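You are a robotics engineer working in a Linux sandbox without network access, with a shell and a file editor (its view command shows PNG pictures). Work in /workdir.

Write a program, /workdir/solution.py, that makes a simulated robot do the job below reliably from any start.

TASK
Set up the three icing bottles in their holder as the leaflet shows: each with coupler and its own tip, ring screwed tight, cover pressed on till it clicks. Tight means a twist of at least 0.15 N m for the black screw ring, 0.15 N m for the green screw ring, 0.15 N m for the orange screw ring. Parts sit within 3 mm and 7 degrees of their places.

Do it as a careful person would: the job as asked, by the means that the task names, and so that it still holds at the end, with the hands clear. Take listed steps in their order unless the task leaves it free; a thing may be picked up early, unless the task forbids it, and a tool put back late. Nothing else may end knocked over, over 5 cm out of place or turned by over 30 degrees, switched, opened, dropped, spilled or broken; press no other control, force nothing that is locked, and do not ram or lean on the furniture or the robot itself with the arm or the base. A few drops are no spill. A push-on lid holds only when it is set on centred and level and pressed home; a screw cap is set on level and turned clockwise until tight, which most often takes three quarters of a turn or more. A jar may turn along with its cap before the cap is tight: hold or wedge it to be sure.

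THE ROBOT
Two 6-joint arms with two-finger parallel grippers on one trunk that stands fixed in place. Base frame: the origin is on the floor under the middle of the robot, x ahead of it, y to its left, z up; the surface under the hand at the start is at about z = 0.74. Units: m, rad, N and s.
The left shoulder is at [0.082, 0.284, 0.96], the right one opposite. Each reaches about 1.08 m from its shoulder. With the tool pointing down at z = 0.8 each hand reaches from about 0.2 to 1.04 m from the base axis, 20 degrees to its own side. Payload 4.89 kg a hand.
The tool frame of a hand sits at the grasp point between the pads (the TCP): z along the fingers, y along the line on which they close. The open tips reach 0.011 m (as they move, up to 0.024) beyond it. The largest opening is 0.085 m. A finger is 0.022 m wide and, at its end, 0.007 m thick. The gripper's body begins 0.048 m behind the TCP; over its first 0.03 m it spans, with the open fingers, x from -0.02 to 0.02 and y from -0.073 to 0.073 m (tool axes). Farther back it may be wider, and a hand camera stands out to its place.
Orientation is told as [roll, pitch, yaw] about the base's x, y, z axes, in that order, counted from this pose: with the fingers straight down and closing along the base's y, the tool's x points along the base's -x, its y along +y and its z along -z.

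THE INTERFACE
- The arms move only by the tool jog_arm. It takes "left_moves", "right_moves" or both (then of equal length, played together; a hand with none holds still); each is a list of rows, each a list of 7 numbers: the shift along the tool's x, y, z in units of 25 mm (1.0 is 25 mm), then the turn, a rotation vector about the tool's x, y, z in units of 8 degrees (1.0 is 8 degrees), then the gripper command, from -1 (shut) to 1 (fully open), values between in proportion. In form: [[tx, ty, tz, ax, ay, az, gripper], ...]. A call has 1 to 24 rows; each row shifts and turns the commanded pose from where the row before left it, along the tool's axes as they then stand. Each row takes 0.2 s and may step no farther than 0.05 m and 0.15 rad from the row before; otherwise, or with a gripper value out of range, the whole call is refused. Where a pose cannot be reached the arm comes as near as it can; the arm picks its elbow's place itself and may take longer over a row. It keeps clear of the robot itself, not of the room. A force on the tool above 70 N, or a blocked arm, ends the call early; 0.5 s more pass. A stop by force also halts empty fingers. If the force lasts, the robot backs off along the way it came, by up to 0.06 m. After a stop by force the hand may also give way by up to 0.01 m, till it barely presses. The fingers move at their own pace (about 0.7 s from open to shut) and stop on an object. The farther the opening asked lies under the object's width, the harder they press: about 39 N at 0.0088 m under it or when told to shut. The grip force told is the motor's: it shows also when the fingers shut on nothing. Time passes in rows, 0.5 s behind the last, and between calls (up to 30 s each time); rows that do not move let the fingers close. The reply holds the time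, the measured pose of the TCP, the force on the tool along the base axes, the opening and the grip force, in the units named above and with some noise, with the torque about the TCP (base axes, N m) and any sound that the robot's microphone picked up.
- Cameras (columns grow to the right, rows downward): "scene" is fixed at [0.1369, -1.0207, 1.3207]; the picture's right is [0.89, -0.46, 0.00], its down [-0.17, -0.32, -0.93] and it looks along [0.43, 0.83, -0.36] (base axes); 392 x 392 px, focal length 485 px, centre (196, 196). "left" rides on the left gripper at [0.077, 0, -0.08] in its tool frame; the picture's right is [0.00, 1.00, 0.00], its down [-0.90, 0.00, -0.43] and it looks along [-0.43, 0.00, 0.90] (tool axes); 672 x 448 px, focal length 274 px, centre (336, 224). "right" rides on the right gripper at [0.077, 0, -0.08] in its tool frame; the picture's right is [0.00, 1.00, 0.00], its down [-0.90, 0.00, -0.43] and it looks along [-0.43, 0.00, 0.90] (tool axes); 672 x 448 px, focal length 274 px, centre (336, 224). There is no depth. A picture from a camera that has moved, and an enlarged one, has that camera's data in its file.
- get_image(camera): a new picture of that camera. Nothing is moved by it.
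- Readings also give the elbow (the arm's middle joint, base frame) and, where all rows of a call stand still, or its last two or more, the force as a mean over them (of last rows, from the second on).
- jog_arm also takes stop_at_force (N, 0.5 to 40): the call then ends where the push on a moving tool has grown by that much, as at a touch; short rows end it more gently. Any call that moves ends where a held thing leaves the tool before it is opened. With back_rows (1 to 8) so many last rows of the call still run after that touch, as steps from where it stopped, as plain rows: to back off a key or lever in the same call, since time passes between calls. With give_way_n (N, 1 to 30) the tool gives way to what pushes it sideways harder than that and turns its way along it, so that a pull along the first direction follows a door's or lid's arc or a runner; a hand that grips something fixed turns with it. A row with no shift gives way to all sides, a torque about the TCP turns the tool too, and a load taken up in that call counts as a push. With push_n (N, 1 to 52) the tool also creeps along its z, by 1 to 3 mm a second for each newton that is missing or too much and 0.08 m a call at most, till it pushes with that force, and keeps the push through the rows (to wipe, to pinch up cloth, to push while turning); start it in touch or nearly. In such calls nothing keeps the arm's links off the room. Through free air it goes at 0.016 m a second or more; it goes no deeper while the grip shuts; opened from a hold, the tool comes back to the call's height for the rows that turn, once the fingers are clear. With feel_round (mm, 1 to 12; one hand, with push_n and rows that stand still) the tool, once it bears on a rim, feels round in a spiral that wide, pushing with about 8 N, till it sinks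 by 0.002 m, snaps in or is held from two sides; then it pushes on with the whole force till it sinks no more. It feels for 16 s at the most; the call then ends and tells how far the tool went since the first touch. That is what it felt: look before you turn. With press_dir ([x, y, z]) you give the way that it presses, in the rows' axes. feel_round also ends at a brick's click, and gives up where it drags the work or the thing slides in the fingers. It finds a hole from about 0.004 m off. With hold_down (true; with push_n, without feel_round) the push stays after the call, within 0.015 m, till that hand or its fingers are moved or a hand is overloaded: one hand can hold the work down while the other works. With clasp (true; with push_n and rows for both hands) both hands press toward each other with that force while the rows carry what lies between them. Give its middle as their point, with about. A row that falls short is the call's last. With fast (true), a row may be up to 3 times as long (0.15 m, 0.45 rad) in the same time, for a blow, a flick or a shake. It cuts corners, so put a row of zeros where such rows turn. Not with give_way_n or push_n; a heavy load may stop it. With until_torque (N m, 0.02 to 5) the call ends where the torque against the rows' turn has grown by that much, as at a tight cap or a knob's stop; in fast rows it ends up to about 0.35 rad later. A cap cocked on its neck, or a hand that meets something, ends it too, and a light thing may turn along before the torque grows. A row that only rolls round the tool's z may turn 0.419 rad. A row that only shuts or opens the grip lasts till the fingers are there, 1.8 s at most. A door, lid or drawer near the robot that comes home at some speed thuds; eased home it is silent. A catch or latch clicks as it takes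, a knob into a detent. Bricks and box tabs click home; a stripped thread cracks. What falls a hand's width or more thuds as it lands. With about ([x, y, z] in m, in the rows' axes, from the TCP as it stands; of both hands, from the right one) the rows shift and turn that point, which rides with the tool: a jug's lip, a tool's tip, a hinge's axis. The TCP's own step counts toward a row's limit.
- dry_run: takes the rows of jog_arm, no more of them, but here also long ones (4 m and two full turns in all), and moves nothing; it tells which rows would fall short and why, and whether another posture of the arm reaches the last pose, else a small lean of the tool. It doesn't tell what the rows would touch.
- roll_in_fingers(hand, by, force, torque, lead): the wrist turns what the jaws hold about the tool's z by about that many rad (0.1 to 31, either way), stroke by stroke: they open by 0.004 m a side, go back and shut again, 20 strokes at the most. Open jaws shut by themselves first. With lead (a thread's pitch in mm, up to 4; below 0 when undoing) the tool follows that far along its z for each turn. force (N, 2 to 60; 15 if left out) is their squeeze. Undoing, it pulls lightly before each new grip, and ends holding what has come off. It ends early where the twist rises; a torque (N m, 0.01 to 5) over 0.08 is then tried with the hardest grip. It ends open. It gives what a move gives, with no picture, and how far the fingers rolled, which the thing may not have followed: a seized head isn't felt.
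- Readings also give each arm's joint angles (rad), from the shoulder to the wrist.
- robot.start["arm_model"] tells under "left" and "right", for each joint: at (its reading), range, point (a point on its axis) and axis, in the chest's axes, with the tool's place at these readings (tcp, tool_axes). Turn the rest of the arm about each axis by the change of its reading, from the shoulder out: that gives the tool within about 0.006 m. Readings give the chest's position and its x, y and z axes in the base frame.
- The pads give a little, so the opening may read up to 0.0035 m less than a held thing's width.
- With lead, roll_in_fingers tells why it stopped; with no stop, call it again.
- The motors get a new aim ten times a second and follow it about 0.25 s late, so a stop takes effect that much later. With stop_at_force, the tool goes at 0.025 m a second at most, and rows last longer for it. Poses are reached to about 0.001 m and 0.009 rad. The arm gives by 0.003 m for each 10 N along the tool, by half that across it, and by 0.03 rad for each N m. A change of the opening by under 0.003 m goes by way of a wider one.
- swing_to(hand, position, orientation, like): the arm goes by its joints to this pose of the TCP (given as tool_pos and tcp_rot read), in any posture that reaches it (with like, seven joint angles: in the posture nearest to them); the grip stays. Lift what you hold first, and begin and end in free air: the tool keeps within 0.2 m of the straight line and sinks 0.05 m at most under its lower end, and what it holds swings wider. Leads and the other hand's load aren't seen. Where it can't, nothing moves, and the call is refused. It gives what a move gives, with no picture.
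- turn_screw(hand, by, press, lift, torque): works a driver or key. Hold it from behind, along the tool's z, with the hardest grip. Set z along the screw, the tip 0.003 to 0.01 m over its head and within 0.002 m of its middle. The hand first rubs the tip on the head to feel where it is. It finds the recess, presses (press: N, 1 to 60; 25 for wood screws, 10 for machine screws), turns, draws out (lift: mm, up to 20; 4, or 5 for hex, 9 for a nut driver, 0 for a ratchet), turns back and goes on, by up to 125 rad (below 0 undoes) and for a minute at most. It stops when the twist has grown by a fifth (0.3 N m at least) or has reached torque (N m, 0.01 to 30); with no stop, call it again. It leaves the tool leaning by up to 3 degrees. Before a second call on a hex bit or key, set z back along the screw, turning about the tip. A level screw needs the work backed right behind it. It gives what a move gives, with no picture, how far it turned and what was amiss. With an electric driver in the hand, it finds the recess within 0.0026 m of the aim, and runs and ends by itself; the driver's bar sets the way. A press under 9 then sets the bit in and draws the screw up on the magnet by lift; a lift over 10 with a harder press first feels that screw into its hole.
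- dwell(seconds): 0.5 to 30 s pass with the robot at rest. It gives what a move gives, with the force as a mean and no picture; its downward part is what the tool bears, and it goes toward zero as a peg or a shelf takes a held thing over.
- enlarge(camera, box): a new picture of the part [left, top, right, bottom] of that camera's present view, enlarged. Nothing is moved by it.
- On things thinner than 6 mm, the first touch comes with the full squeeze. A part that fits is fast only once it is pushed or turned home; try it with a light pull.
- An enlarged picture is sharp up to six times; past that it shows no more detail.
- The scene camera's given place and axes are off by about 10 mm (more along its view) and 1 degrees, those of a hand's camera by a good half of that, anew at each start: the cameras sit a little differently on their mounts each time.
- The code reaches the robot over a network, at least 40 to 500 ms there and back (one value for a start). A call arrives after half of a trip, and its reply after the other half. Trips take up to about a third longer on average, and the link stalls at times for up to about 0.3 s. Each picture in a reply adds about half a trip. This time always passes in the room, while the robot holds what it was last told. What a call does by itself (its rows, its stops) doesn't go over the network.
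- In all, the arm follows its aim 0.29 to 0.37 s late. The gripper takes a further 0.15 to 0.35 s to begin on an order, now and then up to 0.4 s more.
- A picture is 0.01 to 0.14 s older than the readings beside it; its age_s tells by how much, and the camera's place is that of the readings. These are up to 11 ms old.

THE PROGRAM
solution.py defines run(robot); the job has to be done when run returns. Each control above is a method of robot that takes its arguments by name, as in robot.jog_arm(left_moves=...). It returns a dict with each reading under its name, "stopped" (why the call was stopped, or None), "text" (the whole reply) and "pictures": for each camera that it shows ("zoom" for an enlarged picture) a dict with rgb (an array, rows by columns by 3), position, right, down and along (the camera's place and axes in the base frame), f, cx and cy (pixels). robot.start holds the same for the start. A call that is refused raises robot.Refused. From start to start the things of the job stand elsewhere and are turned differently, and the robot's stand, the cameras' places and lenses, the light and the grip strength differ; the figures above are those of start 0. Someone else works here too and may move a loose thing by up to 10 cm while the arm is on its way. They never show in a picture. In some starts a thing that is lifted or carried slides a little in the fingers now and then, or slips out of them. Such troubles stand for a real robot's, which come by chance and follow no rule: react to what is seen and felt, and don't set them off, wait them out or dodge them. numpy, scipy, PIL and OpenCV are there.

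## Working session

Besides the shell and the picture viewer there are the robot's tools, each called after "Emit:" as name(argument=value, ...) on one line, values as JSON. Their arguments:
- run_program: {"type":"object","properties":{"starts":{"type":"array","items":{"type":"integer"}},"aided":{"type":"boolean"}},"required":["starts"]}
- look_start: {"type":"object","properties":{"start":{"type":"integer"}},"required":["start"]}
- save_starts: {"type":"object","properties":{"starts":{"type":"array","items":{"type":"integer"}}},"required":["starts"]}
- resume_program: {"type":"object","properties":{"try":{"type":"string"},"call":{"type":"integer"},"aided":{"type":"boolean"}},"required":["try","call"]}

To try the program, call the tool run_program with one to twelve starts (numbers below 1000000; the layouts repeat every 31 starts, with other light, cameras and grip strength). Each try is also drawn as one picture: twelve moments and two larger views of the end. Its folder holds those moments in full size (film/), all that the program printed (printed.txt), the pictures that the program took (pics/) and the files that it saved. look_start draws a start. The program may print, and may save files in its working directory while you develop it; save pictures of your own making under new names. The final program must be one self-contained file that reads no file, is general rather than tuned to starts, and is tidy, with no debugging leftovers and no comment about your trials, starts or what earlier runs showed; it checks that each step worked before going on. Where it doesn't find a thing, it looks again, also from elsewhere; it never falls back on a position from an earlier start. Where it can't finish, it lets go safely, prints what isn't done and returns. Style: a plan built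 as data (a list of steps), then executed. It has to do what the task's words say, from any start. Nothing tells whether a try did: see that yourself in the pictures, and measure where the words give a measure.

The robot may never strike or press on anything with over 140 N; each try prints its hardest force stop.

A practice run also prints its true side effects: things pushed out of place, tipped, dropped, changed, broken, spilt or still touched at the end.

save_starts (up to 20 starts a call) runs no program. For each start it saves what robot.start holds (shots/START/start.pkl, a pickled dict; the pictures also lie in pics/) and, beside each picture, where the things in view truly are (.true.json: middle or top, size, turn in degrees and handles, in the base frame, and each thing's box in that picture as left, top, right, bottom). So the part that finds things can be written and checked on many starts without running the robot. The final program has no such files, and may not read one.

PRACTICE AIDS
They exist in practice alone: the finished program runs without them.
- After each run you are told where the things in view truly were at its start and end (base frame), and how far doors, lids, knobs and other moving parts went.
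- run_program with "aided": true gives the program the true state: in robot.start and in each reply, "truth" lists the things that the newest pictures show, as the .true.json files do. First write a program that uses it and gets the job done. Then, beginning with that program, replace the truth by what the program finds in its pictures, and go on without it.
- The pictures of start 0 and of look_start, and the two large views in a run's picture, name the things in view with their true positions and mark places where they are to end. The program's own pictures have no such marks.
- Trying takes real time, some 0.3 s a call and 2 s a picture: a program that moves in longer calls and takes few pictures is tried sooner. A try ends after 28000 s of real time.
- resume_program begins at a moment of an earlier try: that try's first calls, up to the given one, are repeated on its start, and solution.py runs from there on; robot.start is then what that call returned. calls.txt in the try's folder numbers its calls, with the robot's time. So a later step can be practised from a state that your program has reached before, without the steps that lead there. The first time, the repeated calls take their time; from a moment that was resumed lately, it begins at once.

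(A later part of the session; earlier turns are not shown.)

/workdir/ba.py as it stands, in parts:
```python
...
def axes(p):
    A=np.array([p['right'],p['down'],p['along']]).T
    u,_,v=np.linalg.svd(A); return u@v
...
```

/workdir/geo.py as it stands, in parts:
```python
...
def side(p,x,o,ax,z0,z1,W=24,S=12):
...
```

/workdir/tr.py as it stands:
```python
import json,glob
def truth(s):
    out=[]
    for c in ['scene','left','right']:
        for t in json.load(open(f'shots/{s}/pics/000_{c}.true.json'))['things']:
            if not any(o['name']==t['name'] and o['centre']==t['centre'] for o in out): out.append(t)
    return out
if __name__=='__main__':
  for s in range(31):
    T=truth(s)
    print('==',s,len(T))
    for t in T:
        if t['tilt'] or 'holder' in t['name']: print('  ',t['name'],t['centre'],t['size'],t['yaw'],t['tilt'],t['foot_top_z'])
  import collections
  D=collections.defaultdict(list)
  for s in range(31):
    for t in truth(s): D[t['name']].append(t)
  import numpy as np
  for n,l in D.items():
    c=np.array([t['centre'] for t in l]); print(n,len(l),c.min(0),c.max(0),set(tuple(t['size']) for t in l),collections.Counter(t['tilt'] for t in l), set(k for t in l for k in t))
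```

View /workdir/v/a.png

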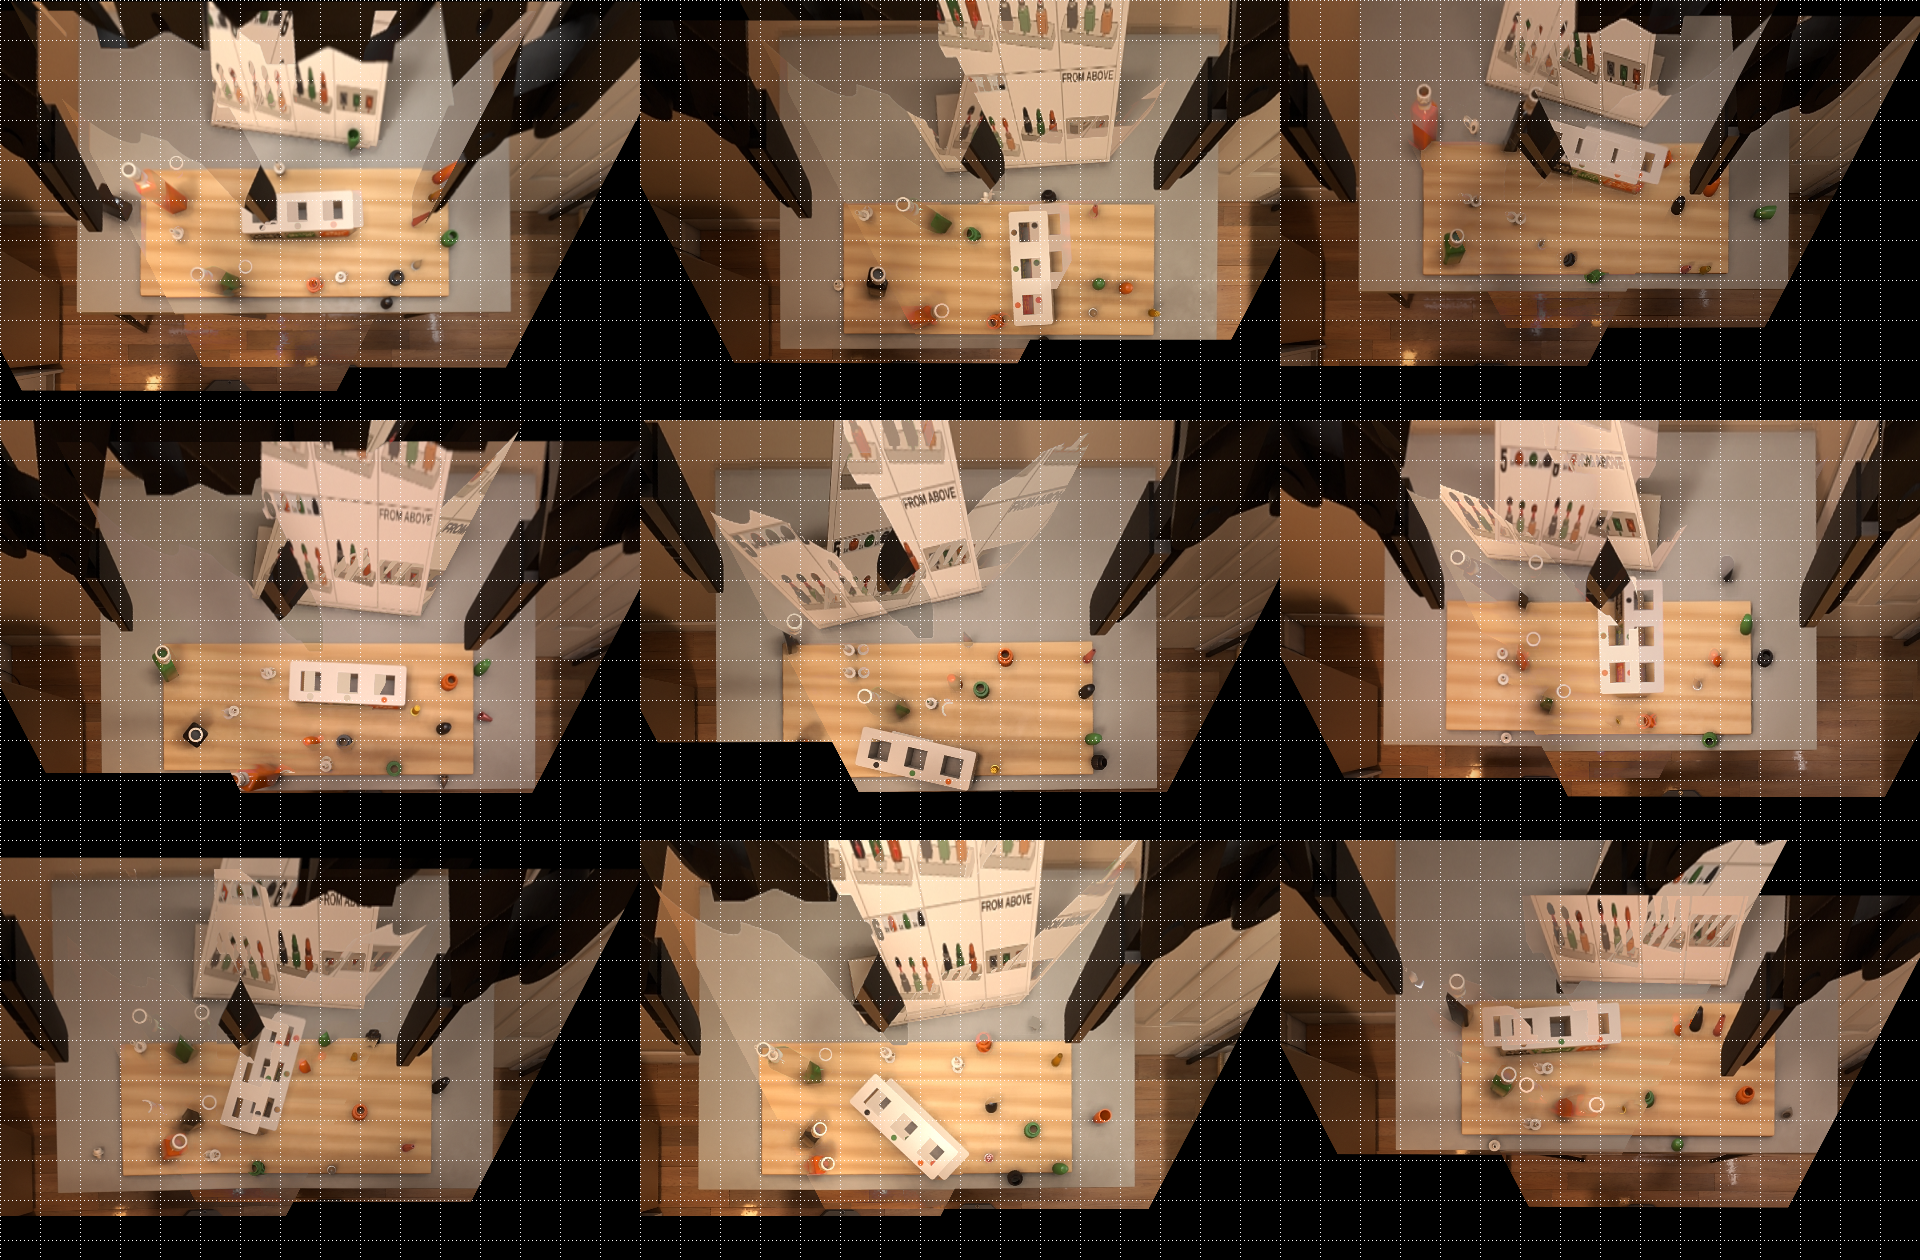

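```bash
cd /workdir; mkdir -p src; cat > src/a_core.py <<'E'
"""Sets up three icing bottles in their holder: bottle, coupler, tip, screw ring, cover."""
import itertools
from dataclasses import dataclass, replace

import cv2
import numpy as np
from scipy import ndimage
from scipy.spatial.transform import Rotation

# ---------------------------------------------------------------- geometry

MM = 0.001
UP = np.array([0.0, 0.0, 1.0])
TABLE_Z = 0.740
BOARD_Z = TABLE_Z + 0.012


class Trouble(Exception):
    """An attempt did not work; the step may be tried again."""


def rot(vector):
    return cv2.Rodrigues(np.asarray(vector, float))[0]


def rot_y(angle):
    return rot([0, angle, 0])


def rot_z(angle):
    return rot([0, 0, angle])


def turn_of(matrix):
    return Rotation.from_matrix(matrix).as_rotvec()


def length(vectors):
    return np.sqrt(np.square(vectors).sum(-1))


def unit(vectors):
    return vectors / (length(vectors)[..., None] + 1e-12)


def wrap(angle, period=2 * np.pi):
    return (angle + period / 2) % period - period / 2


def leaning(axis):
    """The shortest turn that takes the vertical to an axis, as a rotation vector."""
    return unit(np.array([-axis[1], axis[0] + 1e-9, 0])) * np.arccos(np.clip(axis[2], -1, 1))


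def lattice(*axes):
    return np.stack(np.meshgrid(*axes, indexing="ij"), -1)


@dataclass(frozen=True, eq=False)
class Pose:
    p: np.ndarray
    R: np.ndarray

    def __matmul__(self, other):
        return Pose(self.p + self.R @ other.p, self.R @ other.R)

    def inverse(self):
        return Pose(-self.p @ self.R, self.R.T)

    def world(self, points):
        return np.asarray(points) @ self.R.T + self.p

    def local(self, points):
        return (points - self.p) @ self.R

    def shifted(self, shift):
        return Pose(self.p + shift, self.R)

    @property
    def axis(self):
        return self.R[:, 2]

    @property
    def tilt(self):
        return np.arccos(np.clip(self.R[2, 2], -1, 1))

    @property
    def yaw(self):
        level = rot(-leaning(self.axis)) @ self.R
        return np.arctan2(level[1, 0], level[0, 0])


def level_pose(x, y, z, yaw=0.0):
    return Pose(np.array([x, y, z], float), rot_z(yaw))


def box_distance(points, low, high):
    """Signed distance from points to an axis-aligned box."""
    over = np.maximum(np.subtract(low, points), np.subtract(points, high))
    return length(np.maximum(over, 0)) + np.minimum(over.max(-1), 0)


def box_corners(low, high):
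    return np.array(list(itertools.product(*zip(low, high))))


# ---------------------------------------------------------------- the arms

DOWN = np.diag([-1.0, 1.0, -1.0])
FULL_OPENING = 0.085
CAMERA_MOUNT = Pose(np.array([0.0765, 0.0, -0.080]), rot_y(-0.4436) @ rot_z(np.pi / 2))


def tool_axes(yaw, pitch=0.0):
    """Fingers down, turned by yaw; a positive pitch raises the camera's side."""
    return rot_z(yaw) @ rot_y(pitch) @ DOWN


def tip_reach(opening):
    """How far the finger tips stand beyond the TCP; they swing on parallel links."""
    return np.sqrt(0.0575 ** 2 - (opening / 2 - 0.0057) ** 2) - 0.033


def gripper_boxes(opening):
    """Pads, finger backs, knuckles, links and palm as (low, high) corners in the tool frame."""
    y, z = opening / 2, tip_reach(opening)
    half = [(0.011, y, y + 0.0075, z - 0.0375, z),
            (0.009, y + 0.007, y + 0.0145, z - 0.045, z - 0.006),
            (0.014, y + 0.001, y + 0.022, z - 0.055, z - 0.036),
            (0.020, y, y + 0.034, z - 0.075, z - 0.043),
            (0.020, 0.0, min(y + 0.055, 0.075), -0.105, z - 0.080)]
    return [((-x, min(s * a, s * b), back), (x, max(s * a, s * b), front))
            for x, a, b, back, front in half for s in (1, -1)]


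class Arm:
    """One arm: its kinematics, its commanded pose and its latest readings."""

    def __init__(self, robot, name):
        self.robot, self.name = robot, name
        self.side = 1 if name == "left" else -1
        self.reply = robot.start
        self.aim = self.pose
        self.asked_opening = FULL_OPENING
        self.mount = CAMERA_MOUNT
        self.load = None
        model = robot.start["arm_model"][name]
        joints = np.array(model["point"] + [model["tcp"]])
        across = np.array(model["axis"][1])
        links = np.diff(joints, axis=0)
        flat = length(links - np.outer(links @ across, across))
        self.base = joints[0] + robot.start["chest position"]
        self.offset = (joints[5] - joints[0]) @ across
        self.upper, self.fore, self.wrist, self.hand = *flat[[2, 3, 5]], length(links[6])
        self.limits = np.array(model["range"])

    def read(self, what):
        return np.array(self.reply[f"{self.name}_{what}"])

    @property
    def pose(self):
        turn = Rotation.from_euler("xyz", self.read("tcp_rot")).as_matrix()
        return Pose(self.read("tool_pos"), turn @ DOWN)

    @property
    def opening(self):
        return float(self.read("opening"))

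    def posture(self, pose):
        """Joint angles and the line elbow - forearm's end - wrist for a tool pose, or None."""
        wrist = pose.p - self.hand * pose.axis
        x, y, z = wrist - self.base
        if np.hypot(x, y) < abs(self.offset) + 0.06:
            return None
        heading = np.arctan2(y, x) - np.arcsin(self.offset / np.hypot(x, y))
        plane = rot_z(heading)
        m = plane.T @ pose.R @ DOWN
        pitch = np.arctan2(m[0, 2], m[2, 2])
        roll = -np.arcsin(np.clip(m[1, 2], -1, 1))
        out = plane[:2, 0] @ [x, y] - self.wrist * np.cos(pitch)
        rise = z + self.wrist * np.sin(pitch)
        cosine = ((out ** 2 + rise ** 2 - self.upper ** 2 - self.fore ** 2)
                  / (2 * self.upper * self.fore))
        if not np.cos(self.limits[3, 1] - 0.2) < cosine < 0.965 or abs(roll) > 1.25 or out < 0.1:
            return None
        bend = np.arccos(cosine)
        lift = np.arctan2(out, rise) - np.arctan2(self.fore * np.sin(bend),
                                                  self.upper + self.fore * cosine)
        angles = np.array([-self.side * heading, lift, 0, bend, lift + bend - pitch,
                           np.pi / 2 + self.side * roll, self.side * np.arctan2(m[1, 0], m[1, 1])])
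        if np.any(angles < 0.97 * self.limits[:, 0]) or np.any(angles > 0.97 * self.limits[:, 1]):
            return None
        line = [[self.upper * np.sin(lift), 0, self.upper * np.cos(lift)],
                [out, 0, rise], [out, self.offset, rise]]
        return angles, np.vstack([self.base + line @ plane.T, wrist])

    def lean_and_spin(self, pose):
        """The tool's lean, and its yaw counted so that the last joint stays in its range."""
        upright = Pose(pose.p, pose.R @ DOWN)
        posture = self.posture(pose)
        angles = posture[0] if posture else self.read("joint angles")
        near = self.side * (angles[6] - angles[0])
        return leaning(upright.axis), near + wrap(upright.yaw - near)

    def line(self, start, end, step=0.045):
        """Poses, one for each row, along the straight way between two poses."""
        (lean0, spin0), (lean1, spin1) = self.lean_and_spin(start), self.lean_and_spin(end)
        turn = np.hypot(length(lean1 - lean0), spin1 - spin0) + length(np.cross(lean0, lean1)) / 2
        count = int(max(length(end.p - start.p) / step, turn / 0.135)) + 1
        return [Pose(start.p + t * (end.p - start.p),
                     rot(lean0 + t * (lean1 - lean0)) @ tool_axes(spin0 + t * (spin1 - spin0)))
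                for t in np.arange(1, count + 1) / count]

    def rows(self, poses):
        steps = [a.inverse() @ b for a, b in zip([self.aim] + poses, poses)]
        grip = np.clip(2 * self.asked_opening / FULL_OPENING - 1, -1, 1)
        return [np.r_[s.p / 0.025, np.degrees(turn_of(s.R)) / 8, grip].round(6).tolist()
                for s in steps]

    def follow(self, poses, **options):
        """Runs through poses; tells whether it came to the last one without a stop."""
        for first in range(0, len(poses), 24):
            batch = poses[first:first + 24]
            self.reply = self.robot.jog_arm(**{f"{self.name}_moves": self.rows(batch)}, **options)
            miss = self.pose.inverse() @ batch[-1]
            short = length(miss.p) > 0.012 or length(turn_of(miss.R)) > 0.05
            if self.reply["stopped"] or short or "push_n" in options:
                self.aim = self.pose
                return False
            self.aim = batch[-1]
        return True

    def move(self, *poses, step=0.045, **options):
        legs = zip((self.aim,) + poses, poses)
        return self.follow([pose for a, b in legs for pose in self.line(a, b, step)], **options)

    def settle(self, pose, tolerance=0.35 * MM):
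        """Comes to a nearby pose precisely, correcting while the reading is off sideways."""
        for _ in range(4):
            self.reply = self.robot.swing_to(
                hand=self.name, position=pose.p.tolist(), like=self.read("joint angles").tolist(),
                orientation=Rotation.from_matrix(pose.R @ DOWN).as_euler("xyz").tolist())
            self.aim = self.pose if self.reply["stopped"] else pose
            if self.reply["stopped"] or length((self.pose.p - pose.p)[:2]) < tolerance:
                return

    def grip(self, opening):
        self.asked_opening = float(np.clip(opening, 0, FULL_OPENING))
        self.follow([self.aim])

    def rest(self, seconds=0.5):
        self.reply = self.robot.dwell(seconds=seconds)
E
cat > t.py <<'E'
import pickle,types
exec(open('src/a_core.py').read())
S=pickle.load(open('shots/0/start.pkl','rb'))
r=types.SimpleNamespace(start=S)
np.set_printoptions(precision=3,suppress=True)
for n,p,e,q in (('left',[0.6662, 0.0836, 0.9008],[-0.014, -1.133, -1.564],[-0.028, 0.62, 0.0, 1.803, 2.347, 0.44, -1.648]),('right',[0.8788, 0.0581, 0.9988],[0.002, -0.598, 0.0],[0.449, 0.963, 0.0, 0.752, 2.265, 1.817, 0.379])):
    a=Arm(r,n); print(a.posture(a.pose)[0],a.read('joint angles'),a.upper,a.fore,a.wrist,a.hand,a.offset)
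    print(a.posture(Pose(np.array(p),Rotation.from_euler('xyz',e).as_matrix()@DOWN)),q)
print(CAMERA_MOUNT.R.T)
# board centres from the start pictures, for data collection only
from ba import axes
B={}
for s in range(31):
    S=pickle.load(open(f'shots/{s}/start.pkl','rb'))
    X=lattice(np.arange(.25,1.3,.005),np.arange(-.8,.8,.005),[.752])[:,:,0]
    m=0
    for h in ('left','right'):
        p=S['pictures'][h]; q=(X-p['position'])@axes(p); uv=(q[...,:2]/q[...,2:]*p['f']+[335.5,223.5]).astype(np.float32)
        im=cv2.remap(p['rgb'],uv[...,0],uv[...,1],1).astype(np.float32); m=np.maximum(m,im[...,1]-im[...,2])
    sc=cv2.blur(m,(154,66))-cv2.blur(m,(162,74)); i=np.unravel_index(sc.argmax(),sc.shape); B[s]=X[i][:2].round(3).tolist()
print(B)
E
python3 t.py
```

```text
[-0.157 -0.176  0.     2.171  1.995  1.571 -0.157] [-0.157 -0.147  0.     1.88   1.733  1.571 -0.157] 0.4249722511913151 0.3920368732388985 0.1414493797163903 0.14200000000000002 -0.13402256
(array([ 0.119,  0.761,  0.   ,  1.854,  2.847,  0.451, -1.308]), array([[0.351, 0.385, 1.268],
       [0.547, 0.362, 0.929],
       [0.531, 0.229, 0.929],
       [0.667, 0.212, 0.961]])) [-0.028, 0.62, 0.0, 1.803, 2.347, 0.44, -1.648]
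[0.371 0.211 0.    1.816 2.028 1.571 0.371] [0.372 0.23  0.    1.524 1.754 1.571 0.37 ] 0.42499204119291584 0.391967715389728 0.14143524252641448 0.14200000000000002 0.1339579
(array([0.421, 1.084, 0.   , 0.792, 2.432, 1.801, 0.355]), array([[ 0.403, -0.266,  1.159],
       [ 0.744, -0.114,  1.041],
       [ 0.689,  0.009,  1.041],
       [ 0.799,  0.058,  1.116]])) [0.449, 0.963, 0.0, 0.752, 2.265, 1.817, 0.379]
[[ 0.     1.     0.   ]
 [-0.903  0.    -0.429]
 [-0.429  0.     0.903]]
{0: [0.725, 0.065], 1: [0.63, -0.095], 2: [0.78, 0.065], 3: [0.58, 0.005], 4: [0.73, 0.015], 5: [0.64, 0.055], 6: [0.585, 0.06], 7: [0.68, 0.005], 8: [0.68, 0.11], 9: [0.685, 0.005], 10: [0.725, -0.08], 11: [0.69, -0.025], 12: [0.645, 0.06], 13: [0.68, 0.065], 14: [0.73, -0.035], 15: [0.785, -0.01], 16: [0.635, 0.11], 17: [0.72, 0.07], 18: [0.63, 0.07], 19: [0.635, 0.01], 20: [0.68, -0.095], 21: [0.58, 0.005], 22: [0.635, 0.11], 23: [0.635, -0.085], 24: [0.78, 0.06], 25: [0.73, -0.045], 26: [0.63, -0.09], 27: [0.635, -0.035], 28: [0.635, 0.06], 29: [0.68, -0.04], 30: [0.785, 0.0]}
```

```bash
cd /workdir; python3 - <<'E'
s=open('src/a_core.py').read()
s=s.replace("""        self.upper, self.fore, self.wrist, self.hand = *flat[[2, 3, 5]], length(links[6])
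""","""        self.upper, self.fore = flat[2:4]
        self.wrist = abs(links[5] @ model["axis"][5])
        self.hand = abs((links[5] + links[6]) @ model["axis"][6])
""")
open('src/a_core.py','w').write(s)
E
python3 t.py | grep -v "^  " | head -4
cat src/a_core.py > solution.py; echo "BOARDS=$(python3 t.py | tail -1)" >> solution.py; python3 -c "
from tr import truth
print('HOLD=',{s:truth(s)[0]['centre'] for s in range(31)})" >> solution.py; cat >> solution.py <<'E'
import pickle
def run(robot):
    import sys; sys.stdout=open('o.txt','w',buffering=1)
    T=robot.start['truth']; s=[k for k in HOLD if np.allclose(HOLD[k],T[0]['centre'],atol=.002)][0]; bx,by=BOARDS[s]
    A=[Arm(robot,n) for n in ('left','right')]; P=[]
    def park(a): a.move(Pose(np.array([.42,a.side*.52,1.08]),DOWN))
    def snap(a,kind,t=None,size=None):
        if size:
            q=(a.pose@CAMERA_MOUNT).local(np.array(t['centre'])); u=q[:2]/q[2]*274.2+[336,224]; h=size/q[2]*274.2
            box=np.clip([u[0]-1.5*h,u[1]-h,u[0]+1.5*h,u[1]+h],0,[672,448,672,448]).astype(int).tolist()
            r=robot.enlarge(camera=a.name,box=box); p=r['pictures']['zoom']
        else: r=robot.get_image(camera=a.name); p=r['pictures'][a.name]
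        p=dict(p); del p['rgb']; p.update(hand=a.name,tool=(a.pose.p,a.pose.R),w=a.opening,kind=kind,t=t,truth=r['truth']); P.append(p)
    def go(a,*poses):
        legs=zip((a.aim,)+poses,poses)
        if not a.follow([p for x,y in legs for p in a.line(x,y)]+[poses[-1]]): print('short',a.name,poses[-1].p,a.pose.p,a.reply['text'][-300:])
    def view(a,target,d,yaw,pitch):
        for k in range(12):
            R=rot_y(-.08*k)@tool_axes(yaw,pitch); c=Pose(np.zeros(3),R)@CAMERA_MOUNT
            pose=Pose(np.array(target)-d*c.axis-c.p,R)
            if pose.p[2]<.885: pose=pose.shifted([0,0,.885-pose.p[2]])
            if a.posture(pose) and (pose.p[0]<bx+.22 or abs(pose.p[1]-by)>.36): return pose
    for a in A: park(a)
    for a in A:
        for x,y,pitch in ((.52,.35,.15),(.52,.05,.15),(.68,.1,.1)):
            go(a,Pose(np.array([x,a.side*y,1.12]),tool_axes(0,pitch))); snap(a,'first')
        for yaw,pitch,d in ((1.5,.1,.30),(1.3,.6,.22),(0,0,.22),(0,.65,.3),(-1.3,.6,.22),(-1.5,.1,.30)):
            v=view(a,T[0]['centre'],d,yaw*a.side,pitch)
            if v: go(a,v); snap(a,'cal')
        for i,dy in enumerate((.08,.25,.42)):
            for dx in (-.13,.02,.17)[::1 if i%2==0 else -1]:
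                v=view(a,[bx+dx,by+a.side*dy,.75],.29,0,.28)
                if v: go(a,v); snap(a,'survey')
        for t in sorted(T[1:],key=lambda t:a.side*t['centre'][1]):
            if a.side*t['centre'][1]<0: continue
            if t['tilt']==0 and np.random.rand()<(.3 if 'silver' in t['name'] or 'coupler' in t['name'] else .6) and t['foot_top_z'][0]>.745: continue
            big='bottle' in t['name']
            for sg in (-1,1):
                v=view(a,np.array(t['centre'])+[0,sg*a.side*.055,0],.22 if big else .2,0,.05)
                if v: go(a,v); snap(a,'close',t,.085 if big else .045)
        park(a)
    pickle.dump(P,open('P.pkl','wb'))
E
```

```text
[-0.157 -0.148  0.     1.881  1.733  1.571 -0.157] [-0.157 -0.147  0.     1.88   1.733  1.571 -0.157] 0.4249722511913151 0.3920368732388985 0.10005023999999996 0.24198855 -0.13402256
(array([-0.028,  0.619,  0.   ,  1.804,  2.345,  0.439, -1.65 ]), array([[0.307, 0.427, 1.306],
[0.371 0.23  0.    1.523 1.753 1.571 0.371] [0.372 0.23  0.    1.524 1.754 1.571 0.37 ] 0.42499204119291584 0.391967715389728 0.09999115 0.24203728 0.1339579
(array([0.449, 0.963, 0.   , 0.751, 2.265, 1.816, 0.379]), array([[ 0.374, -0.268,  1.202],
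```

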